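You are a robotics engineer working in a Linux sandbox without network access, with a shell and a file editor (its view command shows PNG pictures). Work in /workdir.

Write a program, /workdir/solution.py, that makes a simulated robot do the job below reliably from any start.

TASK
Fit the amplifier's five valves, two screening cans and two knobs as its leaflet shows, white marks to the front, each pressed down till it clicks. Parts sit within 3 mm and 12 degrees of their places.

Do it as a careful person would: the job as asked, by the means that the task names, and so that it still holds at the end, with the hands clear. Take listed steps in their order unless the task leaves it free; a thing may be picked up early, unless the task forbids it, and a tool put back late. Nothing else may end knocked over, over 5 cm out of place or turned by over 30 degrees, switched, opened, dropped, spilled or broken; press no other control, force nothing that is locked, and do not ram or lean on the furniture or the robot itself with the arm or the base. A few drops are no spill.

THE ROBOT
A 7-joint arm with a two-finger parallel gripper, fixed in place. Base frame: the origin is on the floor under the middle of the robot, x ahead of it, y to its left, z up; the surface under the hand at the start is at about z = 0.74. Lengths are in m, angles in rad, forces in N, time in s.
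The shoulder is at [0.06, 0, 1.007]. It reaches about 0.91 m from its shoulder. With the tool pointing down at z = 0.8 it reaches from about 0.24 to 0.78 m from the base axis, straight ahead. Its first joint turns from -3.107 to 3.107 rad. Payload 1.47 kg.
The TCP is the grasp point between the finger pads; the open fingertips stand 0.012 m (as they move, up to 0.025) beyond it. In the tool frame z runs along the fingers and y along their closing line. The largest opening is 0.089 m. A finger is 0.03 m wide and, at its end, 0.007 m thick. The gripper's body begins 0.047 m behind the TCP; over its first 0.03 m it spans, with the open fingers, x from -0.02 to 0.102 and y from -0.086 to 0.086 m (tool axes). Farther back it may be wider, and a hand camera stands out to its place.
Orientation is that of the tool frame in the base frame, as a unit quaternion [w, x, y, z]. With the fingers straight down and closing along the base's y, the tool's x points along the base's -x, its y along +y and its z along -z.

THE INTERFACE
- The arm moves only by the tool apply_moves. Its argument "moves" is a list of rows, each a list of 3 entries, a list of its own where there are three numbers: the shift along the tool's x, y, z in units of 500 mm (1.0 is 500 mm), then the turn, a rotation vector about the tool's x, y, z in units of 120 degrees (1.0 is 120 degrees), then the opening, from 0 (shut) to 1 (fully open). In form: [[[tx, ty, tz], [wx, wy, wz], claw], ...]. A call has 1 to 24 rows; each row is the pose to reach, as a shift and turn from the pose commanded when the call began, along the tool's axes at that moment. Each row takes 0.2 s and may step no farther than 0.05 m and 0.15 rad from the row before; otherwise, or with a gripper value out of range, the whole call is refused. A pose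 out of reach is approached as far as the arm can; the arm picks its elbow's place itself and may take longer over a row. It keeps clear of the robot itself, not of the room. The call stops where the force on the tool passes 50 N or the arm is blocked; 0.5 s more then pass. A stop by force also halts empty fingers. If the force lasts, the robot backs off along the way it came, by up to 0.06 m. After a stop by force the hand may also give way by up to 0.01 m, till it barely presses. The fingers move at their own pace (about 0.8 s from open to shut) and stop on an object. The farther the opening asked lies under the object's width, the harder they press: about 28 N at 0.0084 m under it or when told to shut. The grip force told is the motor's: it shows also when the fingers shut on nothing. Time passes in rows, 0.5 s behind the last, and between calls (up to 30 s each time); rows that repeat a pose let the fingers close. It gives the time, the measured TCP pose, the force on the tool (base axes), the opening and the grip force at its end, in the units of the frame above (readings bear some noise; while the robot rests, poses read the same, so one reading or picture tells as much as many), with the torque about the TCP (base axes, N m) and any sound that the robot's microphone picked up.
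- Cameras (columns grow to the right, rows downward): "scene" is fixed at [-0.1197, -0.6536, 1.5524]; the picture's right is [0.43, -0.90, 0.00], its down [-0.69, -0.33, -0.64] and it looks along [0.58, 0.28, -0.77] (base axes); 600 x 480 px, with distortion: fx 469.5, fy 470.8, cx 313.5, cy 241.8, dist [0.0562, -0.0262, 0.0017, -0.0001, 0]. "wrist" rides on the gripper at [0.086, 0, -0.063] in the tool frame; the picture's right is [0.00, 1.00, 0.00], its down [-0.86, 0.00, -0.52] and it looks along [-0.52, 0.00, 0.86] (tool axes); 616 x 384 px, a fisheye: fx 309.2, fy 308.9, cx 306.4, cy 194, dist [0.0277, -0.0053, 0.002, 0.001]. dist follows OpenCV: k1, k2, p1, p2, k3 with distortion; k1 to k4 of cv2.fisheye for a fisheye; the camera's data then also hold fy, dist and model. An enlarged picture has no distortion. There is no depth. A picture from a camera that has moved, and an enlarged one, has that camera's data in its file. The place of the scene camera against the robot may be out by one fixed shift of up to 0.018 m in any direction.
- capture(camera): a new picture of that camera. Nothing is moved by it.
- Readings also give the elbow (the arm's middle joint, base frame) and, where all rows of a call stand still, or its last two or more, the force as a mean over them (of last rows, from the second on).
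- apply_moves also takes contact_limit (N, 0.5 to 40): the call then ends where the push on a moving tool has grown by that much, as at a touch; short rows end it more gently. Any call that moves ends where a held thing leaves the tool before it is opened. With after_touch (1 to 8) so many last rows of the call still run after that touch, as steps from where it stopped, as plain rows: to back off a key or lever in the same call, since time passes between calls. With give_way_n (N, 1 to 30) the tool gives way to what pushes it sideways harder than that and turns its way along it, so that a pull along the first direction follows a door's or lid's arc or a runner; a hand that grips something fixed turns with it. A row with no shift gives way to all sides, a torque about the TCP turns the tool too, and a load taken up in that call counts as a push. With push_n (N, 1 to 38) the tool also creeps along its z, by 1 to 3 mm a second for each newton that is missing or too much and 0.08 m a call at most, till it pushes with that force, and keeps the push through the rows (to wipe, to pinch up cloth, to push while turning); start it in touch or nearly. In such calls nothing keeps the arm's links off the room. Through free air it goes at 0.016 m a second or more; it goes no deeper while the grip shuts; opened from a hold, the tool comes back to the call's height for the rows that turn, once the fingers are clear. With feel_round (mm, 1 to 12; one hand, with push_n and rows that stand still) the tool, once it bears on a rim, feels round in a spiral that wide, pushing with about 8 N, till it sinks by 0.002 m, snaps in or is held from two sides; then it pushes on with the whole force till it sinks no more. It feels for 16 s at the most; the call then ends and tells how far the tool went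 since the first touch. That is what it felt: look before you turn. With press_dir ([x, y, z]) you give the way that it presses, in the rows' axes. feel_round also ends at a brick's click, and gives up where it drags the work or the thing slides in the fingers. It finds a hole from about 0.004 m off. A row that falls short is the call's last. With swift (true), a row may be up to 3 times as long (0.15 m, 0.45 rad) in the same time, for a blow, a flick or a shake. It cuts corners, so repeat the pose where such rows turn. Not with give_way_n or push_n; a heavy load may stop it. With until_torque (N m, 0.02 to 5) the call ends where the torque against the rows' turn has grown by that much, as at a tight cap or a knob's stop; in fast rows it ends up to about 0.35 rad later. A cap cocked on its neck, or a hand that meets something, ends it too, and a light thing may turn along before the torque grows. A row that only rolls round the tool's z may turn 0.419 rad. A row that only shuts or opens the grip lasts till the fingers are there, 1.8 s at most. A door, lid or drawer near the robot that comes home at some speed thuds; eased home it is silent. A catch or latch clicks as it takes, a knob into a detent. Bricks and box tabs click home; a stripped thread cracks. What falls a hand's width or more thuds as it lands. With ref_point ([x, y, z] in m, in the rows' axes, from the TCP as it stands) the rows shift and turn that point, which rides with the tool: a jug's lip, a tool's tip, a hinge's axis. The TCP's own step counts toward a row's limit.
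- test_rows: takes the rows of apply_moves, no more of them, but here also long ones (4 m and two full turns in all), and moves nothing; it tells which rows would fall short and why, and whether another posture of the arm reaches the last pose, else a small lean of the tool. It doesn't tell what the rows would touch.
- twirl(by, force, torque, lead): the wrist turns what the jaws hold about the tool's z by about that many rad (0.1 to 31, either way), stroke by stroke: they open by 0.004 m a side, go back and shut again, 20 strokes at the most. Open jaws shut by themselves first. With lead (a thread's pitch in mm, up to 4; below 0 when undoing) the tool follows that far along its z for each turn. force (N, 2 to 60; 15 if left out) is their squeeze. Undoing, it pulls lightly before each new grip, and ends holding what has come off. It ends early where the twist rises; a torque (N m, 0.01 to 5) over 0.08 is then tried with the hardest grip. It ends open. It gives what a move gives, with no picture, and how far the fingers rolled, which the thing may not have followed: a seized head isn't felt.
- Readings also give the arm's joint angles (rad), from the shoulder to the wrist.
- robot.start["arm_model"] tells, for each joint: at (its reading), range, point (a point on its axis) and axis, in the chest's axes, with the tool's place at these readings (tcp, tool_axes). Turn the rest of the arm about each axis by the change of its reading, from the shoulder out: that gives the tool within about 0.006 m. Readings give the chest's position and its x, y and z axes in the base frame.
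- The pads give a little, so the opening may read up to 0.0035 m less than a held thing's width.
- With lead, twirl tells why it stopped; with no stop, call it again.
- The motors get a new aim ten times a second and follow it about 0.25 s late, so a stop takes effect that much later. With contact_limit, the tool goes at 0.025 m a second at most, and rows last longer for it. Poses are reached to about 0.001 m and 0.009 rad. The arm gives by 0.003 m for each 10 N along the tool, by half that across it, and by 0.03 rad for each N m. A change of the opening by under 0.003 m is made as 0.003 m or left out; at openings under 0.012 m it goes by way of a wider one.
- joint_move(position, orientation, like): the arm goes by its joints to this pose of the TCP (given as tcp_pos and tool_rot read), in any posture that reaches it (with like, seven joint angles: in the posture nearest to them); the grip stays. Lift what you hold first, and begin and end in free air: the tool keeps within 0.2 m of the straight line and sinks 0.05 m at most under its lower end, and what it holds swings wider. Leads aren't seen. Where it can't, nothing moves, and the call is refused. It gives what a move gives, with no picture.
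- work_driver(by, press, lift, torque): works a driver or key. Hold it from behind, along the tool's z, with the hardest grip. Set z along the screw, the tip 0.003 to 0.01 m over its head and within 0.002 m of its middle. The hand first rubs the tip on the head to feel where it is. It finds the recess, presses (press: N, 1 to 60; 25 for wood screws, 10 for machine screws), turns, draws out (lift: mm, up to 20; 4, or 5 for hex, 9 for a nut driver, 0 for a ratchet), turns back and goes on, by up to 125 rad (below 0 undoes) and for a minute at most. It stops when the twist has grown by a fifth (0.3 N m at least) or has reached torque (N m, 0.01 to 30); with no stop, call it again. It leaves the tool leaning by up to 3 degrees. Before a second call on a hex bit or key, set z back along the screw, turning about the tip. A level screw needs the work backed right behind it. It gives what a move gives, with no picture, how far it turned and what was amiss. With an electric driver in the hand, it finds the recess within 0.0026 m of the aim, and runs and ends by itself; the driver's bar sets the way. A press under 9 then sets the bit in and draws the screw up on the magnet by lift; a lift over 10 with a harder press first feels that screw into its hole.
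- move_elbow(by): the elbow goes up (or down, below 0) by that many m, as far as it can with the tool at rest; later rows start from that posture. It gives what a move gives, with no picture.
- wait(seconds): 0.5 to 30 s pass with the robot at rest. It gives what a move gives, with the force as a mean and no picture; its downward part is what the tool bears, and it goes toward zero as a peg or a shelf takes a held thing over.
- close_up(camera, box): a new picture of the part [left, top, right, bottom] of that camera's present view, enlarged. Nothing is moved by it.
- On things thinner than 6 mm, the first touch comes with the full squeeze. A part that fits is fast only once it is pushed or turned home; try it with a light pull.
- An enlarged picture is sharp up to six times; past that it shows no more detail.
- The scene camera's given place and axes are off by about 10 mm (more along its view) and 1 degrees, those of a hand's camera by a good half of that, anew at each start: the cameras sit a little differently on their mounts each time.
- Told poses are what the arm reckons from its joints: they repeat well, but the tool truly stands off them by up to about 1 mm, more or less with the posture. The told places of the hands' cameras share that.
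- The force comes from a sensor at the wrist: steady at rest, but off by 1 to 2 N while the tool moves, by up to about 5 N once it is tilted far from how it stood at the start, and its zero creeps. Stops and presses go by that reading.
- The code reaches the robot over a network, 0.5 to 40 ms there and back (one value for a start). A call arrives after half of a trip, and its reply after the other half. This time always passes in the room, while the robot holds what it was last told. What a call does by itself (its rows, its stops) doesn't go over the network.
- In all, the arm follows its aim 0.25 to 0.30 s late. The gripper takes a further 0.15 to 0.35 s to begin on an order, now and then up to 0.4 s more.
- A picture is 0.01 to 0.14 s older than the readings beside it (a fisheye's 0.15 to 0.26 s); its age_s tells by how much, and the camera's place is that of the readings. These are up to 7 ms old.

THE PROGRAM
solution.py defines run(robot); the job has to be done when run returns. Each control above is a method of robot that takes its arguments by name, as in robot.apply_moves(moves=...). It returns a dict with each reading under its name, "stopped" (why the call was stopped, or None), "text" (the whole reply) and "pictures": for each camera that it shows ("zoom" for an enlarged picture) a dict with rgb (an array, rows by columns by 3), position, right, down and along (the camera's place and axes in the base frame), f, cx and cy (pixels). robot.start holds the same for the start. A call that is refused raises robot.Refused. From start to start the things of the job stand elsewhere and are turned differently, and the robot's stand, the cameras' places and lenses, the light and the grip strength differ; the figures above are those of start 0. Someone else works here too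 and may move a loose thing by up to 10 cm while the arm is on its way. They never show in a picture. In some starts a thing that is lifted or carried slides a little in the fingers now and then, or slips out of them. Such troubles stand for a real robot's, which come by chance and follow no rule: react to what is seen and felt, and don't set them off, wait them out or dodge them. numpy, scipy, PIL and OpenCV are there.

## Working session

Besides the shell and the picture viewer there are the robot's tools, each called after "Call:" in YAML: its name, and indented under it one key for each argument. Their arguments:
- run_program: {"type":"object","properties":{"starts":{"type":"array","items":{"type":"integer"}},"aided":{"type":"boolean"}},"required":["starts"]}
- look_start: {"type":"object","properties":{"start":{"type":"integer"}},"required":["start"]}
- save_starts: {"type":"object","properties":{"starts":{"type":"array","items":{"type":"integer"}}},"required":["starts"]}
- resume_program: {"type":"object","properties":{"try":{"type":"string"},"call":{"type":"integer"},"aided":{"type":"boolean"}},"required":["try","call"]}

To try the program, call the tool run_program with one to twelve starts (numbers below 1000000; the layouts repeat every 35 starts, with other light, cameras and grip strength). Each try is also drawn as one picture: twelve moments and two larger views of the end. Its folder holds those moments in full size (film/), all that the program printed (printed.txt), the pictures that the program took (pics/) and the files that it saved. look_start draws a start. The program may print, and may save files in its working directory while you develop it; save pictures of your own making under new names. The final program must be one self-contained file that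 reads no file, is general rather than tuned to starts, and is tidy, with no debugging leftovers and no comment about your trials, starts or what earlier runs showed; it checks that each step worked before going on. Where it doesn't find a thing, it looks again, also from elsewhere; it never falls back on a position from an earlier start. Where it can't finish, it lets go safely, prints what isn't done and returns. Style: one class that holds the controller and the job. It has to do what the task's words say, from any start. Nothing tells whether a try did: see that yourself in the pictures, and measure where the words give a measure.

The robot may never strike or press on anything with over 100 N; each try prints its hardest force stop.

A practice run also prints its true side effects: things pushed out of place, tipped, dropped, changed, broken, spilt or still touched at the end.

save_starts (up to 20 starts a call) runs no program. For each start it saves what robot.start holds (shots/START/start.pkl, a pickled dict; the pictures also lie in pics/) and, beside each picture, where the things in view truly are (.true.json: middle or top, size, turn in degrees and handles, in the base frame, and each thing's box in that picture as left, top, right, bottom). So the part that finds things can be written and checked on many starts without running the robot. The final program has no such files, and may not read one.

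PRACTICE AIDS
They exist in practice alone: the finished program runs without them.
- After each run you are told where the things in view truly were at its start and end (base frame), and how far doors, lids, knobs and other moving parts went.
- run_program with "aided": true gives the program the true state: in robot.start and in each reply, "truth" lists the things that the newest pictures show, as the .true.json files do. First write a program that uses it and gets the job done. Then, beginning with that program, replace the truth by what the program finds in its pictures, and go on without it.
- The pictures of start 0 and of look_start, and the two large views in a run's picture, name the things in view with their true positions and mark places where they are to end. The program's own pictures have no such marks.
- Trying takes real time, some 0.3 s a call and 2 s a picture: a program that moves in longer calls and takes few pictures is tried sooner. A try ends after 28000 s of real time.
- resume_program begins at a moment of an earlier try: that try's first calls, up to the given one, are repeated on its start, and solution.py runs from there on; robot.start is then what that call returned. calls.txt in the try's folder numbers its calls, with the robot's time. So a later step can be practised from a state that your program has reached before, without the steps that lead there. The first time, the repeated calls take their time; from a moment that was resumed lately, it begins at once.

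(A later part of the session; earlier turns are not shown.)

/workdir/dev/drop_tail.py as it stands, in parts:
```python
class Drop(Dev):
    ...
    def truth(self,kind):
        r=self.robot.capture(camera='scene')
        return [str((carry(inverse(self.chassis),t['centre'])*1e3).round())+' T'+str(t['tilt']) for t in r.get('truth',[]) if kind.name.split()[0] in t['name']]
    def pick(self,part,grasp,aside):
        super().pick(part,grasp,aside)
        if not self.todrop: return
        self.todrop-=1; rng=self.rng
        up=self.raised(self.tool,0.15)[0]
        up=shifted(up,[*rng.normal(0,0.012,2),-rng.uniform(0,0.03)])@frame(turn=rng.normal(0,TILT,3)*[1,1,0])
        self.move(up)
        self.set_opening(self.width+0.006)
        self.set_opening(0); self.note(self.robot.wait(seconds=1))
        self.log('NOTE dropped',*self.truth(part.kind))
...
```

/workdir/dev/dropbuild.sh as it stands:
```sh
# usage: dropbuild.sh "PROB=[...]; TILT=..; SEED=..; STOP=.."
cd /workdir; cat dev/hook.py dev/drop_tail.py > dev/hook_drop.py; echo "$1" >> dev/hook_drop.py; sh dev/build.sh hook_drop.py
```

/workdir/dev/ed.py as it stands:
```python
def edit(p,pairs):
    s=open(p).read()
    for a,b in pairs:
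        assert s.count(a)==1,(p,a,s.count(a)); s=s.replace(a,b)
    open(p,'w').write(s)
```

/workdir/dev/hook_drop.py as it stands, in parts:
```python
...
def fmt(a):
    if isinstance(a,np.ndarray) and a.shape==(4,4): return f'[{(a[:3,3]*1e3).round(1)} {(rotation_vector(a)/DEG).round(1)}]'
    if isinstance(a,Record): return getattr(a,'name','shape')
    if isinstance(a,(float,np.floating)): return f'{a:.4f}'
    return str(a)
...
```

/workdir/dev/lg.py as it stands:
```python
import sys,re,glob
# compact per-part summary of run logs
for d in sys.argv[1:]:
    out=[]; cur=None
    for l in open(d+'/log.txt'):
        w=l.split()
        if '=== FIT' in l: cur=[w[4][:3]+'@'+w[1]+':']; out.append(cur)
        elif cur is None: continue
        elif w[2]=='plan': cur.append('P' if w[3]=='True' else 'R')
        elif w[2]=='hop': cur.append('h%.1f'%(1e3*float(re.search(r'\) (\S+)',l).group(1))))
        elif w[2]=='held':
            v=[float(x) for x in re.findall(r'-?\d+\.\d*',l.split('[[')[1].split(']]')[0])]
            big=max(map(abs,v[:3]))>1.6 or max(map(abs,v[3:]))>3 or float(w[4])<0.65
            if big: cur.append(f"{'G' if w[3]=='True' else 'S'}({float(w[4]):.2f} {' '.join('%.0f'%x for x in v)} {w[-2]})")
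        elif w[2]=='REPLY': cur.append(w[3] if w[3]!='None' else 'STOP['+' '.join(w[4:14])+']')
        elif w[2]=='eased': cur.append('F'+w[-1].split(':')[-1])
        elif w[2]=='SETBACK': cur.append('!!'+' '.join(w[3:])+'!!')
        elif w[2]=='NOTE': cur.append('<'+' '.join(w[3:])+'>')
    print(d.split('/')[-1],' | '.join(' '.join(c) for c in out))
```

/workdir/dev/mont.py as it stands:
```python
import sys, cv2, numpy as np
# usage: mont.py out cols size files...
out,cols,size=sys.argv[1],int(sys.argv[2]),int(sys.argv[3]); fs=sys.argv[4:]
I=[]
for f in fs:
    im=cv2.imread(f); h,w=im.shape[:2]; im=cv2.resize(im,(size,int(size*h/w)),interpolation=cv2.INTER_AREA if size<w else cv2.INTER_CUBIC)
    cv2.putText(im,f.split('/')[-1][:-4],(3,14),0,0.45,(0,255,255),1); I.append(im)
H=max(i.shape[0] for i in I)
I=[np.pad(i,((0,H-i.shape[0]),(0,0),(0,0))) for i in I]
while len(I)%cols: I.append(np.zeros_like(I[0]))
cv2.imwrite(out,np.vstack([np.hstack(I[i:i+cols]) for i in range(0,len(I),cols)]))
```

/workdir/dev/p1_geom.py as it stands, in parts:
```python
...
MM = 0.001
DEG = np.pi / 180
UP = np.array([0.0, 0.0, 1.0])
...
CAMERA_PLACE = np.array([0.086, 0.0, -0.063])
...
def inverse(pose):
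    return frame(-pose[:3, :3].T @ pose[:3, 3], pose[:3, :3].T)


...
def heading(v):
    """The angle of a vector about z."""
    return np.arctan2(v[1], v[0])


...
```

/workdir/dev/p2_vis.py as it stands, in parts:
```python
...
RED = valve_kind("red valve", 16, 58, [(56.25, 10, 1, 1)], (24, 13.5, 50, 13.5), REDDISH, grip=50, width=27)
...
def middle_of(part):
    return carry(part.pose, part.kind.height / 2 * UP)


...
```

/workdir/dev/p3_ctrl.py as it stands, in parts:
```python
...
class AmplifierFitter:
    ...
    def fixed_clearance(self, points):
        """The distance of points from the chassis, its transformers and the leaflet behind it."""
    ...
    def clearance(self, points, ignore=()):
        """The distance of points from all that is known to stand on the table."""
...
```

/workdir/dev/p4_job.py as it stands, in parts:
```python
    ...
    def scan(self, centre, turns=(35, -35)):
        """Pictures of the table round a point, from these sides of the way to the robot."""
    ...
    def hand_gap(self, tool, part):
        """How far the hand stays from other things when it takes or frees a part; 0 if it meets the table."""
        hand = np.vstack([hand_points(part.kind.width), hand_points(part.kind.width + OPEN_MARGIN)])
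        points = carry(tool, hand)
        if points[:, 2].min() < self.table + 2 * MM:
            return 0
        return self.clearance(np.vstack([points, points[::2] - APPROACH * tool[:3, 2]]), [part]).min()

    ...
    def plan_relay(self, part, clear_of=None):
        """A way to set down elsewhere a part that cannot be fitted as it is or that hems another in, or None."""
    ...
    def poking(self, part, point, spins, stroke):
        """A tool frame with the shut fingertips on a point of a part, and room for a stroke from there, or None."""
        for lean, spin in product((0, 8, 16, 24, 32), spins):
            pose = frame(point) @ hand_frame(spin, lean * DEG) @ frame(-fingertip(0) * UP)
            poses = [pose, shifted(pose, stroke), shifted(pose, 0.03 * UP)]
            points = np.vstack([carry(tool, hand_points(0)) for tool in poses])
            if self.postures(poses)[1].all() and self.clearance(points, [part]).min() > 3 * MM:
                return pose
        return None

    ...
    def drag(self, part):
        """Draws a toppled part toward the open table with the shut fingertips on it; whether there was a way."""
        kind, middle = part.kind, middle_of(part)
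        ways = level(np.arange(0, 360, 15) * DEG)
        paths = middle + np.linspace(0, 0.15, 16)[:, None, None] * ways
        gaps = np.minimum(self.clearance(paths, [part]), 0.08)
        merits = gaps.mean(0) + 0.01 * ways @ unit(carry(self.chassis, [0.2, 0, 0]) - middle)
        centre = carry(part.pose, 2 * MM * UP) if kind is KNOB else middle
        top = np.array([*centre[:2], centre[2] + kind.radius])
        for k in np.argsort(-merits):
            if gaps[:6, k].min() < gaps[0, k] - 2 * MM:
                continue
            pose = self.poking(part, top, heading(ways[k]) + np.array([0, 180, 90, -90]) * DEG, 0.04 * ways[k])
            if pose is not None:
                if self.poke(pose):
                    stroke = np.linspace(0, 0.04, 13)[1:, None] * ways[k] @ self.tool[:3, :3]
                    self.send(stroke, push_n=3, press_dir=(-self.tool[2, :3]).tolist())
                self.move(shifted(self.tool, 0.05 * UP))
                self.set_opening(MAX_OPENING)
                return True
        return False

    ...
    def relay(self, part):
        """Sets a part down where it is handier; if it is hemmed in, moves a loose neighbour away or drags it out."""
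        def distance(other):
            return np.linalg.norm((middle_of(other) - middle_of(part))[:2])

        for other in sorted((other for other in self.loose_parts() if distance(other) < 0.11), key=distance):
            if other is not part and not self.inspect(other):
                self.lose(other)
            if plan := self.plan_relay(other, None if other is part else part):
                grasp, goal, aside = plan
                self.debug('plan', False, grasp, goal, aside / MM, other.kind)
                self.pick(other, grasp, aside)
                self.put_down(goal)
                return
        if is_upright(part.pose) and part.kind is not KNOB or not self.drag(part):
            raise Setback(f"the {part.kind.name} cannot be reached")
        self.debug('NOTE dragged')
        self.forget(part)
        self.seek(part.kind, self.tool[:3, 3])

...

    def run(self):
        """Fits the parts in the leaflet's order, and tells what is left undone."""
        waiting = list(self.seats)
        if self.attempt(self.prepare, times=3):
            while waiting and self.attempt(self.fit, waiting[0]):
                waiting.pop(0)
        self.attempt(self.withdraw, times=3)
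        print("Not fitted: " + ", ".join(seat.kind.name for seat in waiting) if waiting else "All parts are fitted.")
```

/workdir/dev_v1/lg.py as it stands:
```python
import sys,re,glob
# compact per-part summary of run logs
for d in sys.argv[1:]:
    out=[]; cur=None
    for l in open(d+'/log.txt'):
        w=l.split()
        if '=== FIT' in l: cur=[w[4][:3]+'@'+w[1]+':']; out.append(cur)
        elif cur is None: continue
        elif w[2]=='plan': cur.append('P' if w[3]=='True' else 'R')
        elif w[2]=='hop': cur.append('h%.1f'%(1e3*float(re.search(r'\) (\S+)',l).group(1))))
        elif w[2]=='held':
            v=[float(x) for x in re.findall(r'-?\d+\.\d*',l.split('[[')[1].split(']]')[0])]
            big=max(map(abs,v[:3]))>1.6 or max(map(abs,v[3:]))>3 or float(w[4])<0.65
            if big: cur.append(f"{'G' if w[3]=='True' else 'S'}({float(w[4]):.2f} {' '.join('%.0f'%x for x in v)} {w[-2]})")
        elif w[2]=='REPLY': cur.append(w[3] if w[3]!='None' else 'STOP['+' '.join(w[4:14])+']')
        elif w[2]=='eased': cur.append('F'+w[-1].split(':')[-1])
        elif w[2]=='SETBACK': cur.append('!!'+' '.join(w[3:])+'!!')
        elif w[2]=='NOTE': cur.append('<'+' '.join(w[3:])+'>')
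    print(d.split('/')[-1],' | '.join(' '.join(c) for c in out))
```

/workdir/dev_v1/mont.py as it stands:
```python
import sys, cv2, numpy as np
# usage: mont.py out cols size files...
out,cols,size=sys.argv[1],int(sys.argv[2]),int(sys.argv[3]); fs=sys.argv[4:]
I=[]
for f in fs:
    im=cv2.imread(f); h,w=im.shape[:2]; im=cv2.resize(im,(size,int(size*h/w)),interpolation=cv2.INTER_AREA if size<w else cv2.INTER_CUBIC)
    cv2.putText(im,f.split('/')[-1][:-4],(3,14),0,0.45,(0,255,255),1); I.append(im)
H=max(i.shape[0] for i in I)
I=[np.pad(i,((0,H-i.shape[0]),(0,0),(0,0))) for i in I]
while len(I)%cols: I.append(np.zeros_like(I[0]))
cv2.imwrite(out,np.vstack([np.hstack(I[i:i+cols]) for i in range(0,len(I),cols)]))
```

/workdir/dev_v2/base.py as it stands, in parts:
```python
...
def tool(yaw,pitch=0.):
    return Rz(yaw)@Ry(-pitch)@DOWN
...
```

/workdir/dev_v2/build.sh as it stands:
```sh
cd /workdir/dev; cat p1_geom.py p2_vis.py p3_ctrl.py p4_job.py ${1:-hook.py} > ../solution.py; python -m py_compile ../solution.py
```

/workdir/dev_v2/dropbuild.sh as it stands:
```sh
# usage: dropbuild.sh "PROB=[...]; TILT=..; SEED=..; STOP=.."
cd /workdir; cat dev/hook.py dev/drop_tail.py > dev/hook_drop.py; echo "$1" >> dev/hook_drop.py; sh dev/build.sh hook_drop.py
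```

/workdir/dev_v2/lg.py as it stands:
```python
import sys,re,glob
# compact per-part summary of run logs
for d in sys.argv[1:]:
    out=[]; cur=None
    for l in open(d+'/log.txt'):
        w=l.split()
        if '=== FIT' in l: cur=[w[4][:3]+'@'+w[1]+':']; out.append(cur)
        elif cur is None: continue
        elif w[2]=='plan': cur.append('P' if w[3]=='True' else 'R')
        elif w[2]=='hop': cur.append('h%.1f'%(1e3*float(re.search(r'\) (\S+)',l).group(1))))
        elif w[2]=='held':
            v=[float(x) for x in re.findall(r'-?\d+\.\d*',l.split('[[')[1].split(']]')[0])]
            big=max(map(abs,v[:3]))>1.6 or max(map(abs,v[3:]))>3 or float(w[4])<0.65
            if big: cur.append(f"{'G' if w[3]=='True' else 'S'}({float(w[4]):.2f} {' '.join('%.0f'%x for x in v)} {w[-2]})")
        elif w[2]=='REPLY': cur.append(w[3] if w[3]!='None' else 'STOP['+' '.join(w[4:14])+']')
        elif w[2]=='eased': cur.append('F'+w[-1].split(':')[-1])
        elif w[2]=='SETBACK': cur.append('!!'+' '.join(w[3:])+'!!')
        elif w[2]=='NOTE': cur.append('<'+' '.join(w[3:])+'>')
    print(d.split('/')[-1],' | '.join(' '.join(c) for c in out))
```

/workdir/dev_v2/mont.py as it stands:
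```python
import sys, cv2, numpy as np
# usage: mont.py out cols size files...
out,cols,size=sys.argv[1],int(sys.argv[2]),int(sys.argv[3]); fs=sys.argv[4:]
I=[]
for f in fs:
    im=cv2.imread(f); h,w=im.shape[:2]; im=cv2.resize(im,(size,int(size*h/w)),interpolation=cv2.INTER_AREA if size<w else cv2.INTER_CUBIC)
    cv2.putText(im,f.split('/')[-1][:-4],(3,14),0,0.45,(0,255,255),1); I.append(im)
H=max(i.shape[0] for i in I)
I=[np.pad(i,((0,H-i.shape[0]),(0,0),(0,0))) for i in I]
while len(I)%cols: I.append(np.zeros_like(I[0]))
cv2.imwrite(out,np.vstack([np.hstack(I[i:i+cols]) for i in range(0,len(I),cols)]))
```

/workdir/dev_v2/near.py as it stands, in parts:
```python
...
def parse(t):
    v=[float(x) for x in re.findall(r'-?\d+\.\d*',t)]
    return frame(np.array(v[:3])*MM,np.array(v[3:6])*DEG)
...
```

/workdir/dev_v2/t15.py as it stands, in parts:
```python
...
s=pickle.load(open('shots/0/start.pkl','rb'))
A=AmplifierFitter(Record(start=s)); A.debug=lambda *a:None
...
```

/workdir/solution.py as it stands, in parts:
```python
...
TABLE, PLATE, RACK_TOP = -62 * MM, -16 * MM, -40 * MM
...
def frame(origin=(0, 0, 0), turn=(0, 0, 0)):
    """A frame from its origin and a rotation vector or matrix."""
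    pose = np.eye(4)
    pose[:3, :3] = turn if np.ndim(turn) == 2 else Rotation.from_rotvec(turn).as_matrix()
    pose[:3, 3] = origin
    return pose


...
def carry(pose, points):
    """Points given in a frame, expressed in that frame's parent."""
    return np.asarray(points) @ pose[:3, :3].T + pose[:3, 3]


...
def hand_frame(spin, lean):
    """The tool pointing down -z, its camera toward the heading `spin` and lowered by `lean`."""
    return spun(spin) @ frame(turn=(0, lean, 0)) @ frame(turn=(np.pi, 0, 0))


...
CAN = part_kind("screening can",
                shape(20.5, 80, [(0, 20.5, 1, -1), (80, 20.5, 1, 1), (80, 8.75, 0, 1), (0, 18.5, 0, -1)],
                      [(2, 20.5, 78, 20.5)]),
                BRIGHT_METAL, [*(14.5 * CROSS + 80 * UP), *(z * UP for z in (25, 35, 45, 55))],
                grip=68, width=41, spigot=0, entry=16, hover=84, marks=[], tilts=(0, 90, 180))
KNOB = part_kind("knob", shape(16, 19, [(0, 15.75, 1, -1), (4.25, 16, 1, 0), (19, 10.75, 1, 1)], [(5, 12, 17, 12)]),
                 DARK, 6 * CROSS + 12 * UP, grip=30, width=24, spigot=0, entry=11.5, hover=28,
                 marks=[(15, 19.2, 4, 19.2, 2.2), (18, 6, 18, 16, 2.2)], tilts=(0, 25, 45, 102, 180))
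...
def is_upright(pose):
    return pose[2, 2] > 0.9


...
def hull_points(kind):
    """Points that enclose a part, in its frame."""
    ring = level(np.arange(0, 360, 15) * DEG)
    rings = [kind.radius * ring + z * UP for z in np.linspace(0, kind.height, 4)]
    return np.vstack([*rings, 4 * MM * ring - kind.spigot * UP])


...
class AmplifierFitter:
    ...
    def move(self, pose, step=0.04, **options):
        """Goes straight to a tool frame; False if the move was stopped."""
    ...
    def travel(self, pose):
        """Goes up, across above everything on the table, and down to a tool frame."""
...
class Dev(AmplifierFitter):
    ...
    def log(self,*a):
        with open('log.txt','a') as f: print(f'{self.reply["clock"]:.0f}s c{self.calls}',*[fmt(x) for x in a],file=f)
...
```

```bash
cd /workdir/dev && python - <<'E'
from ed import edit
edit('p4_job.py',[
 ('''        top = np.array([*centre[:2], centre[2] + kind.radius])
''','''        top = np.array([*centre[:2], min(centre[2] + kind.radius, carry(part.pose, hull_points(kind))[:, 2].max())])
'''),
 ('''"""Draws a toppled part toward the open table''','''"""Draws a knob or a lying part toward the open table'''),
 ('''with the shut fingertips on it; whether there was a way."""''','''with the fingertips; whether there was a way."""'''),
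 ('''        if is_upright(part.pose) and part.kind is not KNOB or not self.drag(part):
''','''        low = part.kind is KNOB or abs(part.pose[2, 2]) < 0.5
        if not low or not self.drag(part):
'''),
])
edit('drop_tail.py',[
 ('''        self.move(up)
''','''        if WALL and part.kind is CAN:
            up=self.chassis@frame([0.19,rng.uniform(-0.1,0.1),TABLE+0.08],(0,0,np.pi/2))@frame(turn=(0,0,0))
            up=frame(up[:3,3])@frame(turn=self.chassis[:3,1]*0.5)@self.chassis@frame(-self.chassis[:3,3]@self.chassis[:3,:3])@hand_frame(0,0)
            self.travel(up); self.travel(frame(up[:3,3]-[0,0,0.0])@frame(turn=up[:3,:3]))
        elif WALL:
            up=self.chassis@frame([0.122,rng.uniform(-0.15,0.15),TABLE+0.07],(0,0,rng.uniform(-1,1)))@hand_frame(0,0)@frame(turn=(rng.choice([-0.5,0.5]),0,0))
            self.travel(up)
        else: self.move(up)
'''),
 ('''    def run(self):''','''    def drag(self,part):
        r=super().drag(part); self.log('NOTE drag',r,*self.truth(part.kind)); return r
    def run(self):'''),
])
E
cd ..; sh dev/dropbuild.sh "PROB=[-1,-1,-1,-1,-1,-1,-1,1,1]; TILT=0.2; SEED=5; STOP=0; WALL=1"; tail -1 solution.py
```

```text
PROB=[-1,-1,-1,-1,-1,-1,-1,1,1]; TILT=0.2; SEED=5; STOP=0; WALL=1
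```

Call:
run_program:
  starts: [2,6,19,27]
  aided: true

```text
start 2: the program ran to its end; ended at 1008 s after 369 calls; force stops 0; side effects: none; picture: runs/035_start2/film.png
truly, at the start (base frame, m): brown based valve middle [0.662, 0.226, 0.798], turned -62.0 degrees; black based valve middle [0.588, 0.216, 0.796], turned -32.0 degrees; black based valve middle [0.6, -0.257, 0.796], turned -133.0 degrees; red valve middle [0.525, -0.266, 0.784], turned -48.0 degrees; red valve middle [0.513, 0.206, 0.784], turned -117.0 degrees; screening can middle [0.629, 0.316, 0.78], turned -92.0 degrees; screening can middle [0.703, -0.328, 0.78], turned -97.0 degrees; pointer knob middle [0.445, 0.331, 0.749], turned 168.0 degrees; pointer knob middle [0.628, -0.388, 0.749], turned -53.0 degrees; amplifier chassis middle [0.6, -0.02, 0.792], turned -90.0 degrees; long valve rack middle [0.588, 0.216, 0.751], turned -82.0 degrees
truly, at the end (base frame, m): brown based valve middle [0.662, 0.226, 0.798], turned -62.0 degrees; black based valve middle [0.588, 0.216, 0.796], turned -32.0 degrees; black based valve middle [0.6, -0.257, 0.796], turned -133.0 degrees; red valve middle [0.525, -0.266, 0.784], turned -48.0 degrees; red valve middle [0.513, 0.206, 0.784], turned -117.0 degrees; screening can middle [0.629, 0.316, 0.78], turned -92.0 degrees; screening can middle [0.703, -0.328, 0.78], turned -97.0 degrees; pointer knob middle [0.482, 0.045, 0.749], turned -27.0 degrees; pointer knob middle [0.628, -0.388, 0.749], turned -53.0 degrees; amplifier chassis middle [0.6, -0.02, 0.792], turned -90.0 degrees; long valve rack middle [0.588, 0.216, 0.751], turned -82.0 degrees; short valve rack middle [0.563, -0.262, 0.751], turned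 -83.0 degrees; amplifier leaflet middle [0.855, 0.075, 0.873], turned -89.0 degrees
Setback: the knob slipped out of the fingers.
Setback: the knob was not where it had been.
Setback: the knob was not where it had been.
Setback: the knob was not where it had been.
Setback: the knob was not where it had been.
Setback: the knob was not where it had been.
FAILED 7 knob
Setback: the knob was not where it had been.
Setback: the knob was not where it had been.
Setback: the knob was not where it had been.
Setback: the knob was not where it had been.
Setback: the knob was not where it had been.
Setback: the knob was not where it had been.
FAILED 8 knob

start 6: the program ran to its end; ended at 824 s after 415 calls; force stops 0; side effects: none; picture: runs/035_start6/film.png
truly, at the start (base frame, m): brown based valve middle [0.687, 0.163, 0.798], turned -71.0 degrees; black based valve middle [0.612, 0.164, 0.796], turned -41.0 degrees; black based valve middle [0.64, -0.308, 0.796], turned -142.0 degrees; red valve middle [0.565, -0.305, 0.784], turned -57.0 degrees; red valve middle [0.537, 0.166, 0.784], turned -126.0 degrees; screening can middle [0.579, 0.241, 0.78], turned -80.0 degrees; screening can middle [0.584, -0.439, 0.78], turned -124.0 degrees; pointer knob middle [0.428, 0.265, 0.749], turned -112.0 degrees; pointer knob middle [0.458, -0.426, 0.749], turned -17.0 degrees; long valve rack middle [0.612, 0.164, 0.751], turned -91.0 degrees
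truly, at the end (base frame, m): brown based valve middle [0.687, 0.163, 0.798], turned -71.0 degrees; black based valve middle [0.612, 0.164, 0.796], turned -41.0 degrees; black based valve middle [0.64, -0.308, 0.796], turned -142.0 degrees; red valve middle [0.565, -0.305, 0.784], turned -57.0 degrees; red valve middle [0.537, 0.166, 0.784], turned -126.0 degrees; screening can middle [0.579, 0.241, 0.78], turned -80.0 degrees; screening can middle [0.584, -0.439, 0.78], turned -124.0 degrees; pointer knob middle [0.531, 0.01, 0.799], turned -90.0 degrees; pointer knob middle [0.531, -0.15, 0.799], turned -89.0 degrees; amplifier chassis middle [0.6, -0.07, 0.792], turned -90.0 degrees; short valve rack middle [0.603, -0.307, 0.751], turned -92.0 degrees; amplifier leaflet middle [0.88, -0.108, 0.873], turned -92.0 degrees; long valve rack middle [0.612, 0.164, 0.751], turned -91.0 degrees
Setback: the knob slipped out of the fingers.
Setback: the knob was not where it had been.
Setback: the knob slipped out of the fingers.

start 19: the program ran to its end; ended at 388 s after 211 calls; force stops 0; side effects: none; picture: runs/035_start19/film.png
truly, at the start (base frame, m): brown based valve middle [0.623, 0.167, 0.798], turned -67.0 degrees; black based valve middle [0.548, 0.163, 0.796], turned -37.0 degrees; black based valve middle [0.617, -0.297, 0.796], turned -138.0 degrees; red valve middle [0.542, -0.3, 0.784], turned -53.0 degrees; red valve middle [0.474, 0.158, 0.784], turned -122.0 degrees; screening can middle [0.555, 0.259, 0.78], turned -77.0 degrees; screening can middle [0.642, -0.399, 0.78], turned -83.0 degrees; pointer knob middle [0.483, 0.309, 0.749], turned -160.0 degrees; pointer knob middle [0.574, -0.394, 0.749], turned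 -18.0 degrees; amplifier chassis middle [0.55, -0.07, 0.792], turned -90.0 degrees; long valve rack middle [0.548, 0.163, 0.751], turned -87.0 degrees
truly, at the end (base frame, m): brown based valve middle [0.623, 0.167, 0.798], turned -67.0 degrees; black based valve middle [0.548, 0.163, 0.796], turned -37.0 degrees; black based valve middle [0.617, -0.297, 0.796], turned -138.0 degrees; red valve middle [0.542, -0.3, 0.784], turned -53.0 degrees; red valve middle [0.474, 0.158, 0.784], turned -122.0 degrees; screening can middle [0.555, 0.259, 0.78], turned -77.0 degrees; screening can middle [0.642, -0.399, 0.78], turned -83.0 degrees; pointer knob middle [0.438, -0.203, 0.753], turned -96.0 degrees; pointer knob middle [0.574, -0.394, 0.749], turned -18.0 degrees; short valve rack middle [0.58, -0.299, 0.751], turned -88.0 degrees; amplifier chassis middle [0.55, -0.07, 0.792], turned -90.0 degrees
Setback: the knob slipped out of the fingers.
Setback: the knob slipped out of the fingers.
Setback: the knob cannot be reached.
Setback: the knob cannot be reached.
Setback: the knob cannot be reached.
Setback: the knob cannot be reached.
FAILED 7 knob
Setback: the knob cannot be reached.
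Setback: the knob cannot be reached.
Setback: the knob cannot be reached.
Setback: the knob cannot be reached.
Setback: the knob cannot be reached.
Setback: the knob cannot be reached.
FAILED 8 knob

start 27: the program ran to its end; ended at 734 s after 401 calls; force stops 0; side effects: none; picture: runs/035_start27/film.png
truly, at the start (base frame, m): brown based valve middle [0.666, 0.156, 0.798], turned -70.0 degrees; black based valve middle [0.591, 0.156, 0.796], turned -40.0 degrees; black based valve middle [0.609, -0.295, 0.796], turned -141.0 degrees; red valve middle [0.534, -0.294, 0.784], turned -56.0 degrees; red valve middle [0.516, 0.156, 0.784], turned -125.0 degrees; screening can middle [0.625, 0.273, 0.76], turned -41.0 degrees; screening can middle [0.568, -0.387, 0.78], turned -77.0 degrees; pointer knob middle [0.366, 0.197, 0.749], turned -169.0 degrees; pointer knob middle [0.39, -0.309, 0.749], turned -52.0 degrees; amplifier chassis middle [0.6, -0.07, 0.792], turned -90.0 degrees; short valve rack middle [0.571, -0.295, 0.751], turned -91.0 degrees; long valve rack middle [0.591, 0.156, 0.751], turned -90.0 degrees
truly, at the end (base frame, m): brown based valve middle [0.666, 0.156, 0.798], turned -70.0 degrees; black based valve middle [0.591, 0.156, 0.796], turned -40.0 degrees; black based valve middle [0.609, -0.295, 0.796], turned -141.0 degrees; red valve middle [0.534, -0.294, 0.784], turned -56.0 degrees; red valve middle [0.516, 0.156, 0.784], turned -125.0 degrees; screening can middle [0.625, 0.273, 0.76], turned -41.0 degrees; screening can middle [0.568, -0.387, 0.78], turned -77.0 degrees; pointer knob middle [0.531, 0.01, 0.799], turned -89.0 degrees; pointer knob middle [0.531, -0.15, 0.799], turned -89.0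 degrees; amplifier chassis middle [0.6, -0.07, 0.792], turned -90.0 degrees; short valve rack middle [0.571, -0.295, 0.751], turned -91.0 degrees; amplifier leaflet middle [0.866, -0.085, 0.873], turned -92.0 degrees; long valve rack middle [0.591, 0.156, 0.751], turned -90.0 degrees
Setback: the knob was not where it had been.
Setback: the knob slipped out of the fingers.
Setback: the knob slipped out of the fingers.
```

```bash
cd /workdir && python dev/lg.py runs/035* | sed 's/|/\n /g' | cut -c1-420 | uniq -f1 | head -40; sed -n 13,32p runs/035_start2/log.txt | cut -c1-170; echo; sed -n 13,32p runs/035_start19/log.txt | cut -c1-170; python dev/mont.py view/a.png 4 450 $(ls runs/035_start2/d*_refit.jpg | sed -n '4,5p') $(ls runs/035_start19/d*_refit.jpg | tail -1) $(ls runs/035_start19/d*_held.jpg | tail -1)
```

```text
035_start19 kno@c35: P <dropped [123. 11. -50.] T101 [-25. 324. -54.] T0> !!the knob slipped out of the fingers!! 
  kno@c77: R G(0.31 -0 1 0 -0 -0 0 d10) thud !!the knob slipped out of the fingers!! 
  kno@c118: <drag False [111. 133. -50.] T101 [-25. 324. -54.] T0> !!the knob cannot be reached!! 
  kno@c142: <drag False [111. 133. -50.] T101 [-25. 324. -54.] T0> !!the knob cannot be reached!! <FAILED [111. 133. -50.] T101 [-25. 324. -54.] T0> 
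  kno@c150: <drag False [111. 133. -50.] T101 [-25. 324. -54.] T0> !!the knob cannot be reached!! 
  kno@c190: <drag False [111. 133. -50.] T101 [-25. 324. -54.] T0> !!the knob cannot be reached!! <FAILED [111. 133. -50.] T101 [-25. 324. -54.] T0>
035_start2 kno@c35: P <dropped [118. -67. -52.] T180 [-28. 367. -52.] T0> !!the knob slipped out of the fingers!! 
  kno@c80: R !!the knob was not where it had been!! 
  kno@c184: R !!the knob was not where it had been!! <FAILED [118. -67. -52.] T180 [-28. 367. -52.] T0> 
  kno@c210: R !!the knob was not where it had been!! 
  kno@c340: R !!the knob was not where it had been!! <FAILED [118. -67. -52.] T180 [-28. 367. -52.] T0>
035_start27 kno@c35: P !!the knob was not where it had been!! 
  kno@c60: P <dropped [129. 51. -53.] T180 [209. 239. -53.] T0> !!the knob slipped out of the fingers!! 
  kno@c102: R <put T102 [225. 92. -49.] T101 [209. 239. -53.] T0> R <put T24 [ 178. -209. -53.] T0 [209. 239. -53.] T0> P h0.5 F26/7 snap F33/6 
  kno@c264: P G(0.89 0 -2 0 0 -0 0 d31) <dropped [ 68. -80. -3.] T0 [122. -71. -53.] T0> !!the knob slipped out of the fingers!! 
  kno@c310: R G(0.35 2 -3 -0 0 0 0 d36) S(0.44 1 1 0 0 -0 0 d37) P h10.0 h3.4 snap F25/3
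035_start6 kno@c35: P <dropped [106. -85. -48.] T96 [141. 356. -54.] T0> !!the knob slipped out of the fingers!! 
  kno@c88: R !!the knob was not where it had been!! 
  kno@c122: R G(0.13 -0 -0 0 -0 -0 -0 d16) S(0.38 0 1 0 -0 -0 0 d17) <put T45 [175. 129. -54.] T0 [141. 356. -54.] T0> P h0.9 snap F25/7 
  kno@c219: P <dropped [ 69. -80. -4.] T0 [127. 23. -50.] T101> !!the knob slipped out of the fingers!! 
  kno@c265: R G(0.47 -0 1 -0 -0 -0 0 d32) S(0.59 0 -0 -0 -0 0 -0 d33) <put T102 [ 69. -80. -4.] T0 [179. 148. -50.] T101> R <put T25 [ 69. -80. -4.] T0 [ 170. -204. -54.] T0> P h10.3 h3.9 snap F24/4
63s c35 === FIT knob [ 68. -80. -12.]
86s c42 refit knob 0.8479 [[445.  328.1 739.8] [-0.  0. -0.]] d3 0.0888
86s c42 plan True [[ 0.  0. 30.] [179.6 -12.6  -0. ]] [[531.6  58.5 789.4] [  -0.   -0. -180.]] [-0.  0.  0.]
97s c46 refit knob 0.8337 [[ 0.2 -0.3  0.2] [ 0.  -0.1  0. ]] d4 0.0459
112s c59 held True 0.8966 [[ 0.6 -0.3 -0. ] [-0.  -0.4 -0.3]] d5 0.0238
127s c65 NOTE dropped [118. -67. -52.] T180 [-28. 367. -52.] T0
128s c66 SETBACK the knob slipped out of the fingers
145s c73 scan s6 2 17.6328
163s c80 refit knob 0.6721 [[481.4  42.6 758.6] [  0.  179.9  -0. ]] d7 0.0888
163s c80 part knob [118. -64. -52.] tilt 180 0.6721 True
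163s c80 === FIT knob [ 68. -80. -12.]
196s c88 refit knob 0.6537 [[481.3  42.5 758.8] [ -0.  179.9   0. ]] d8 0.0888
196s c88 plan False [[  0.1   0.  -11.3] [  8.   -0.  179.8]] [[ 419.7 -221.6  758.4] [180.   0.  -0.]] [-0.  0.  0.] knob
208s c92 refit knob 0.3043 [[-0.3 -0.4 -0.2] [-0. -0.  0.]] d9 0.0459
221s c99 scan s10 2 35.4762
240s c106 refit knob 0.6639 [[481.6  42.4 758.9] [  0. 180.   0.]] d11 0.0459
240s c106 part knob [118. -64. -52.] tilt 180 0.6639 True
240s c106 SETBACK the knob was not where it had been
240s c106 === FIT knob [ 68. -80. -12.]
272s c114 refit knob 0.6682 [[481.   42.5 759.1] [ -0. 180.   0.]] d12 0.0459

62s c35 === FIT knob [ 68. -80. -12.]
87s c42 refit knob 0.8270 [[483.  308.2 741.3] [-0. -0.  0.]] d3 0.0888
87s c42 plan True [[ 0.  0. 30.] [178.5 -23.5  -0. ]] [[481.9   9.7 791.1] [  0.    0.  179.9]] [-0. -0. -0.]
97s c46 refit knob 0.8608 [[0.2 0.1 0. ] [-0.1 -0.  -0. ]] d4 0.0459
108s c56 held True 0.9349 [[0.1 1.2 0. ] [-0.1 -0.2  0.3]] d5 0.0231
124s c62 NOTE dropped [123.  11. -50.] T101 [-25. 324. -54.] T0
126s c63 SETBACK the knob slipped out of the fingers
137s c70 scan s6 2 19.3670
155s c77 refit knob 0.7152 [[417.  -82.5 756.9] [-11.2 100.6  12.1]] d7 0.0888
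155s c77 part knob [124.  10. -48.] tilt 101 0.7152 True
155s c77 === FIT knob [ 68. -80. -12.]
180s c85 refit knob 0.7564 [[417.5 -82.5 756.7] [-11.  100.6  12. ]] d8 0.0888
180s c85 plan False [[-14.9   0.   -0.9] [120.6  -0.  133.6]] [[ 372.6 -264.2  752.3] [  46.7   26.9 -112.9]] [-0.  0.  0.] knob
190s c89 refit knob 0.6451 [[ 0.   0.3 -0.2] [-0.3  0.  -0.1]] d9 0.0465
205s c102 held True 0.3057 [[-0.2  0.9  0.5] [-0.  -0.1  0. ]] d10 0.0323
210s c104 REPLY thud the held thing left the tool; the commanded pose is now the measured one [[ 379.4 -208.2  907.1] [ 103.8 -107.9   34.2]] 0.0000 [-0.9  0.9 -1.2]
210s c104 SETBACK the knob slipped out of the fingers
222s c111 scan s11 2 35.7630
239s c118 refit knob 0.7377 [[ 446.6 -199.9  756.9] [ 129.7   21.2 -105.2]] d12 0.0888
239s c118 part knob [112. 133. -48.] tilt 102 0.7377 True
```

View /workdir/view/a.png

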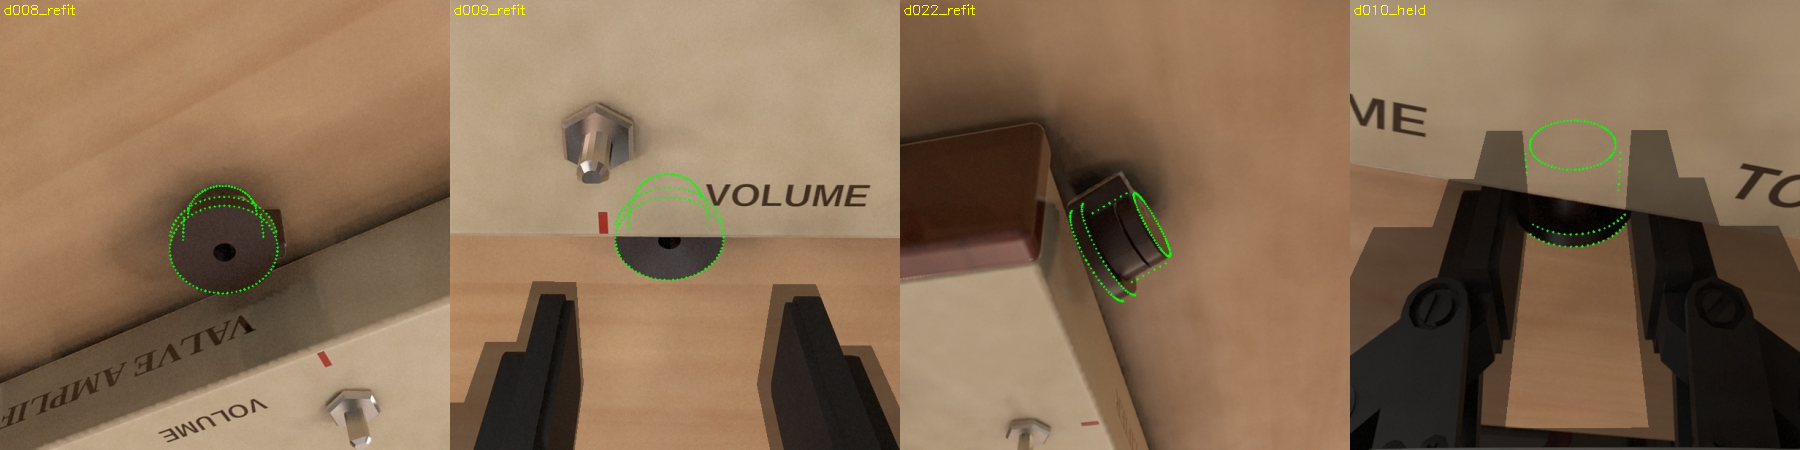

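```bash
cd /workdir/dev && python - <<'E'
from ed import edit
edit('p4_job.py',[
 ('''        """How far the hand stays from other things when it takes or frees a part; 0 if it meets the table."""
''','''        """How far the hand stays from other things when it takes or frees a part.

        It is 0 if the hand meets the table, or if the chassis stands between the camera and the fingertips.
        """
'''),
 ('''        points = carry(tool, hand)
        if points[:, 2].min() < self.table + 2 * MM:
''','''        points, sight = carry(tool, hand), carry(tool, np.linspace(15 * MM * UP, CAMERA_PLACE, 20))
        if points[:, 2].min() < self.table + 2 * MM or self.fixed_clearance(sight).min() < 0:
'''),
 ('''        centre = carry(part.pose, 2 * MM * UP) if kind is KNOB else middle
''','''        centre = carry(part.pose, 3 * MM * UP) if kind is KNOB else middle
'''),
 ('''        for k in np.argsort(-merits):
            if gaps[:6, k].min() < gaps[0, k] - 2 * MM:
                continue
            pose = self.poking(part, top, heading(ways[k]) + np.array([0, 180, 90, -90]) * DEG, 0.04 * ways[k])
            if pose is not None:
                if self.poke(pose):
                    stroke = np.linspace(0, 0.04, 13)[1:, None] * ways[k] @ self.tool[:3, :3]
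''','''        open_ways = [ways[k] for k in np.argsort(-merits) if gaps[:6, k].min() > gaps[0, k] - 2 * MM]
        for way, ahead in product(open_ways[:8], (0, 5 * MM)):
            spins = heading(way) + np.array([0, 180, 90, -90]) * DEG
            pose = self.poking(part, top + ahead * way, spins, 0.04 * way)
            if pose is not None:
                if self.poke(pose):
                    stroke = np.linspace(0, 0.04, 13)[1:, None] * way @ self.tool[:3, :3]
'''),
 ('''self.clearance(points, [part]).min() > 3 * MM:
                return pose''','''self.clearance(points, [part]).min() > 2 * MM:
                return pose'''),
])
E
cd ..; sh dev/build.sh; cat > /tmp/v.py <<'E'
import sys; sys.path.insert(0,'/workdir/dev')
from t15 import *
import time
def case(d,kind,txt,extra=()):
    scan(sorted(glob.glob(d+'/s[0-9]*.pkl'))[-1]); part=Record(kind=kind,pose=parse(txt),seat=None,fallen=True); A.parts.append(part); return part
class Stop(Exception): pass
def poke(pose): raise Stop(fmt(inverse(A.chassis)@pose))
A.poke=poke
for d,txt in (('035_start2','481.3  42.5 758.8  -0.  179.9   0. '),('035_start19','446.6 -199.9  756.9  129.7   21.2 -105.2'),('035_start19','417.5 -82.5 756.7 -11.  100.6  12. '),('033_start34',''),('031_start33','573.7 166.9 756.3 -130.4    5.   119.6')):
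    if not txt: continue
    p=case('runs/'+d,RED if '031' in d else KNOB,txt); t=time.time(); r=A.plan_relay(p); print(d,r and [fmt(x) for x in r],time.time()-t)
    try: print(A.drag(p))
    except Stop as e: print('  drag',e,(carry(inverse(A.chassis),middle_of(p))*1e3).round())
E
python /tmp/v.py
```

```text
035_start2 ['[[ -9.4  -2.5 -10.5] [  -7.3   -1.  -164.8]]', '[[ 419.7 -180.9  756. ] [-78.   78.   63.2]]', '[ 0. -0.  0.]'] 13.899462699890137
  drag [[118.3 -64.  -18.4] [  23.5 -178.5   -0. ]] [118. -64. -52.]
035_start19 None 1.5663838386535645
  drag [[110.4 129.4  -6.6] [142.7 109.7   0. ]] [112. 133. -48.]
035_start19 ['[[-14.9   0.   -1. ] [108.4  -0.  143.7]]', '[[ 371.  -263.5  752.3] [ 41.   31.4 -99. ]]', '[-0.  0.  0.]'] 0.5829575061798096
  drag [[125.9  11.6  -7. ] [ -0.2 172.    0. ]] [123.  10. -48.]
031_start33 None 1.132896900177002
  drag [[  56.5 -190.    -7.3] [180.    0.2   0. ]] [  56. -190.  -48.]
```

```bash
cd /workdir && sh dev/dropbuild.sh "PROB=[-1,-1,-1,-1,-1,-1,-1,1,1]; TILT=0.2; SEED=5; STOP=1; WALL=1"; tail -1 solution.py
```

```text
PROB=[-1,-1,-1,-1,-1,-1,-1,1,1]; TILT=0.2; SEED=5; STOP=1; WALL=1
```

Call:
run_program:
  starts: [2,19,11,33]
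  aided: true

```text
start 2: the program ran to its end; ended at 654 s after 355 calls; force stops 0; side effects: none; picture: runs/036_start2/film.png
truly, at the start (base frame, m): brown based valve middle [0.662, 0.226, 0.798], turned -62.0 degrees; black based valve middle [0.588, 0.216, 0.796], turned -32.0 degrees; black based valve middle [0.6, -0.257, 0.796], turned -133.0 degrees; red valve middle [0.525, -0.266, 0.784], turned -48.0 degrees; red valve middle [0.513, 0.206, 0.784], turned -117.0 degrees; screening can middle [0.629, 0.316, 0.78], turned -92.0 degrees; screening can middle [0.703, -0.328, 0.78], turned -97.0 degrees; pointer knob middle [0.445, 0.331, 0.749], turned 168.0 degrees; pointer knob middle [0.628, -0.388, 0.749], turned -53.0 degrees; amplifier chassis middle [0.6, -0.02, 0.792], turned -90.0 degrees; long valve rack middle [0.588, 0.216, 0.751], turned -82.0 degrees
truly, at the end (base frame, m): brown based valve middle [0.662, 0.226, 0.798], turned -62.0 degrees; black based valve middle [0.588, 0.216, 0.796], turned -32.0 degrees; black based valve middle [0.6, -0.257, 0.796], turned -133.0 degrees; red valve middle [0.525, -0.266, 0.784], turned -48.0 degrees; red valve middle [0.514, 0.206, 0.784], turned -117.0 degrees; screening can middle [0.629, 0.316, 0.78], turned -92.0 degrees; screening can middle [0.703, -0.328, 0.78], turned -97.0 degrees; pointer knob middle [0.531, 0.06, 0.799], turned -86.0 degrees; pointer knob middle [0.531, -0.1, 0.799], turned -92.0 degrees; amplifier chassis middle [0.6, -0.02, 0.792], turned -90.0 degrees; short valve rack middle [0.563, -0.262, 0.751], turned -83.0 degrees; long valve rack middle [0.588, 0.216, 0.751], turned -82.0 degrees; amplifier leaflet middle [0.855, 0.075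, 0.873], turned -89.0 degrees
Setback: the knob slipped out of the fingers.
Setback: the knob slipped out of the fingers.

start 19: the program ran to its end; ended at 779 s after 418 calls; force stops 0; side effects: none; picture: runs/036_start19/film.png
truly, at the start (base frame, m): brown based valve middle [0.623, 0.167, 0.798], turned -67.0 degrees; black based valve middle [0.548, 0.163, 0.796], turned -37.0 degrees; black based valve middle [0.617, -0.297, 0.796], turned -138.0 degrees; red valve middle [0.542, -0.3, 0.784], turned -53.0 degrees; red valve middle [0.474, 0.158, 0.784], turned -122.0 degrees; screening can middle [0.555, 0.259, 0.78], turned -77.0 degrees; screening can middle [0.642, -0.399, 0.78], turned -83.0 degrees; pointer knob middle [0.483, 0.309, 0.749], turned -160.0 degrees; pointer knob middle [0.574, -0.394, 0.749], turned -18.0 degrees; amplifier chassis middle [0.55, -0.07, 0.792], turned -90.0 degrees; long valve rack middle [0.548, 0.163, 0.751], turned -87.0 degrees
truly, at the end (base frame, m): brown based valve middle [0.623, 0.167, 0.798], turned -67.0 degrees; black based valve middle [0.548, 0.163, 0.796], turned -37.0 degrees; black based valve middle [0.617, -0.297, 0.796], turned -138.0 degrees; red valve middle [0.542, -0.3, 0.784], turned -53.0 degrees; red valve middle [0.474, 0.158, 0.784], turned -122.0 degrees; screening can middle [0.555, 0.259, 0.78], turned -77.0 degrees; screening can middle [0.642, -0.399, 0.78], turned -83.0 degrees; pointer knob middle [0.481, 0.01, 0.799], turned -89.0 degrees; pointer knob middle [0.481, -0.15, 0.799], turned -92.0 degrees; amplifier chassis middle [0.55, -0.07, 0.792], turned -90.0 degrees; short valve rack middle [0.58, -0.299, 0.751], turned -88.0 degrees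; long valve rack middle [0.548, 0.163, 0.751], turned -87.0 degrees; amplifier leaflet middle [0.862, 0.032, 0.873], turned -89.0 degrees
Setback: the knob slipped out of the fingers.
Setback: the knob slipped out of the fingers.
Setback: the knob slipped out of the fingers.

start 11: the program ran to its end; ended at 846 s after 447 calls; force stops 0; side effects: none; picture: runs/036_start11/film.png
truly, at the start (base frame, m): brown based valve middle [0.666, 0.259, 0.798], turned -72.0 degrees; black based valve middle [0.591, 0.261, 0.796], turned -42.0 degrees; black based valve middle [0.646, -0.204, 0.796], turned -138.0 degrees; red valve middle [0.571, -0.206, 0.784], turned -53.0 degrees; red valve middle [0.516, 0.264, 0.784], turned -127.0 degrees; screening can middle [0.588, 0.385, 0.76], turned -105.0 degrees; screening can middle [0.574, -0.308, 0.78], turned -99.0 degrees; pointer knob middle [0.415, 0.313, 0.749], turned -172.0 degrees; pointer knob middle [0.419, -0.212, 0.749], turned -3.0 degrees; amplifier chassis middle [0.6, 0.03, 0.792], turned -90.0 degrees; long valve rack middle [0.591, 0.261, 0.751], turned -92.0 degrees; short valve rack middle [0.609, -0.205, 0.751], turned -88.0 degrees
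truly, at the end (base frame, m): brown based valve middle [0.666, 0.259, 0.798], turned -72.0 degrees; black based valve middle [0.591, 0.261, 0.796], turned -42.0 degrees; black based valve middle [0.646, -0.204, 0.796], turned -138.0 degrees; red valve middle [0.571, -0.206, 0.784], turned -53.0 degrees; red valve middle [0.516, 0.264, 0.784], turned -127.0 degrees; screening can middle [0.588, 0.385, 0.76], turned -105.0 degrees; screening can middle [0.574, -0.308, 0.78], turned -99.0 degrees; pointer knob middle [0.531, 0.11, 0.799], turned -90.0 degrees; pointer knob middle [0.531, -0.05, 0.799], turned -92.0 degrees; amplifier chassis middle [0.6, 0.03, 0.792], turned -90.0 degrees; short valve rack middle [0.609, -0.205, 0.751], turned -88.0 degrees; long valve rack middle [0.591, 0.261, 0.751], turned -92.0 degrees; amplifier leaflet middle [0.89, 0.13, 0.873], turned -90.0 degrees
Setback: the knob was not where it had been.
Setback: the knob slipped out of the fingers.
Setback: the knob slipped out of the fingers.

start 33: the program ran to its end; ended at 826 s after 453 calls; force stops 0; side effects: none; picture: runs/036_start33/film.png
truly, at the start (base frame, m): brown based valve middle [0.664, 0.21, 0.798], turned -74.0 degrees; black based valve middle [0.589, 0.215, 0.796], turned -44.0 degrees; black based valve middle [0.601, -0.267, 0.796], turned -143.0 degrees; red valve middle [0.526, -0.263, 0.784], turned -58.0 degrees; red valve middle [0.514, 0.221, 0.784], turned -129.0 degrees; screening can middle [0.627, 0.341, 0.78], turned -80.0 degrees; screening can middle [0.584, -0.368, 0.78], turned -103.0 degrees; pointer knob middle [0.506, 0.338, 0.749], turned -122.0 degrees; pointer knob middle [0.372, -0.32, 0.749], turned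 -68.0 degrees; long valve rack middle [0.589, 0.215, 0.751], turned -94.0 degrees; amplifier chassis middle [0.6, -0.02, 0.792], turned -90.0 degrees
truly, at the end (base frame, m): brown based valve middle [0.664, 0.21, 0.798], turned -74.0 degrees; black based valve middle [0.589, 0.215, 0.796], turned -44.0 degrees; black based valve middle [0.601, -0.267, 0.796], turned -143.0 degrees; red valve middle [0.526, -0.263, 0.784], turned -58.0 degrees; red valve middle [0.514, 0.221, 0.784], turned -129.0 degrees; screening can middle [0.627, 0.341, 0.78], turned -80.0 degrees; screening can middle [0.584, -0.368, 0.78], turned -103.0 degrees; pointer knob middle [0.531, 0.06, 0.799], turned -89.0 degrees; pointer knob middle [0.531, -0.1, 0.799], turned -90.0 degrees; amplifier chassis middle [0.6, -0.02, 0.792], turned -90.0 degrees; short valve rack middle [0.564, -0.265, 0.751], turned -93.0 degrees; amplifier leaflet middle [0.847, -0.056, 0.873], turned -98.0 degrees; long valve rack middle [0.589, 0.215, 0.751], turned -94.0 degrees
Setback: the knob slipped out of the fingers.
Setback: the knob slipped out of the fingers.
Setback: the knob slipped out of the fingers.
```

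```bash
cd /workdir && python dev/lg.py runs/036* | sed 's/|/\n /g' | cut -c1-520 | uniq -f1 | head -40
```

```text
036_start11 kno@c35: P !!the knob was not where it had been!! 
  kno@c74: P <dropped [112. -45. -48.] T101 [182. 242. -53.] T0> !!the knob slipped out of the fingers!! 
  kno@c120: R G(0.41 -0 1 0 0 -0 -0 d14) <put T102 [ 179. -200. -48.] T101 [182. 242. -53.] T0> R <put T24 [173. -63. -53.] T0 [182. 242. -53.] T0> P h0.6 snap F19/6 
  kno@c269: P <dropped [ 69. -79. -3.] T0 [111. 87. -48.] T101> !!the knob slipped out of the fingers!! 
  kno@c307: <drag True [ 69. -79. -3.] T0 [129. 80. -53.] T0> <dragged> R G(0.82 -1 -2 0 0 -0 -0 d40) S(0.94 -0 0 0 -0 0 17 d41) P h0.6 F28/6 snap F32/5
036_start19 kno@c35: P <dropped [167. 44. -54.] T0 [-25. 324. -54.] T0> !!the knob slipped out of the fingers!! 
  kno@c80: P h1.3 snap F22/6 
  kno@c124: R G(0.93 0 -0 0 -0 -0 -17 d15) <dropped [ 69. -80. -4.] T0 [ 121. -105. -54.] T180> !!the knob slipped out of the fingers!! 
  kno@c168: R G(0.17 0 0 0 0 -0 0 d20) S(0.35 -0 -1 0 -0 -0 0 d21) <put T180 [ 69. -80. -4.] T0 [181. 201. -54.] T180> R S(0.95 -1 -0 1 -0 -9 -0 d27) <put T102 [ 69. -80. -4.] T0 [179. 94. -49.] T101> R thud STOP[stopped in row 1: the held thing left the tool;] !!the knob slipped out of the fingers!! 
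  kno@c305: R S(0.75 0 0 3 -0 -5 -0 d38) <put T24 [ 69. -80. -4.] T0 [165. 202. -54.] T0> P S(0.90 1 1 -0 -0 0 -8 d44) h-0.2 F28/5 snap F34/7
036_start2 kno@c35: P <dropped [135. -6. -48.] T101 [-28. 366. -52.] T0> !!the knob slipped out of the fingers!! 
  kno@c80: R <put T102 [ 178. -153. -48.] T101 [-28. 366. -52.] T0> R G(0.90 -0 2 1 0 -0 0 d16) S(0.89 -0 -0 2 -0 0 -0 d17) <put T24 [170. 191. -52.] T0 [-28. 366. -52.] T0> P h9.5 h3.0 snap F24/4 
  kno@c225: P <dropped [ 68. -82. -2.] T0 [ 111. -138. -52.] T0> !!the knob slipped out of the fingers!! 
  kno@c271: R G(0.88 -2 -1 0 -0 0 21 d32) P h0.8 snap F20/4
036_start33 kno@c35: P <dropped [142. 118. -49.] T101 [229. 299. -53.] T0> !!the knob slipped out of the fingers!! 
  kno@c80: <drag True [153. 94. -53.] T180 [229. 299. -53.] T0> <dragged> R G(0.32 -1 -0 -0 0 0 -0 d13) S(0.65 -0 1 0 0 0 -0 d14) <put T102 [177. 197. -49.] T101 [229. 299. -53.] T0> R G(0.78 0 2 0 0 -1 -0 d19) thud !!the knob slipped out of the fingers!! 
  kno@c200: R <put T45 [182. 181. -53.] T0 [229. 299. -53.] T0> P h0.6 F26/4 snap F32/7 
  kno@c321: P <dropped [ 70. -81. -3.] T0 [115. -9. -53.] T0> !!the knob slipped out of the fingers!! 
  kno@c367: R G(0.26 -0 0 0 -0 0 0 d40) P h0.4 snap F20/6
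```

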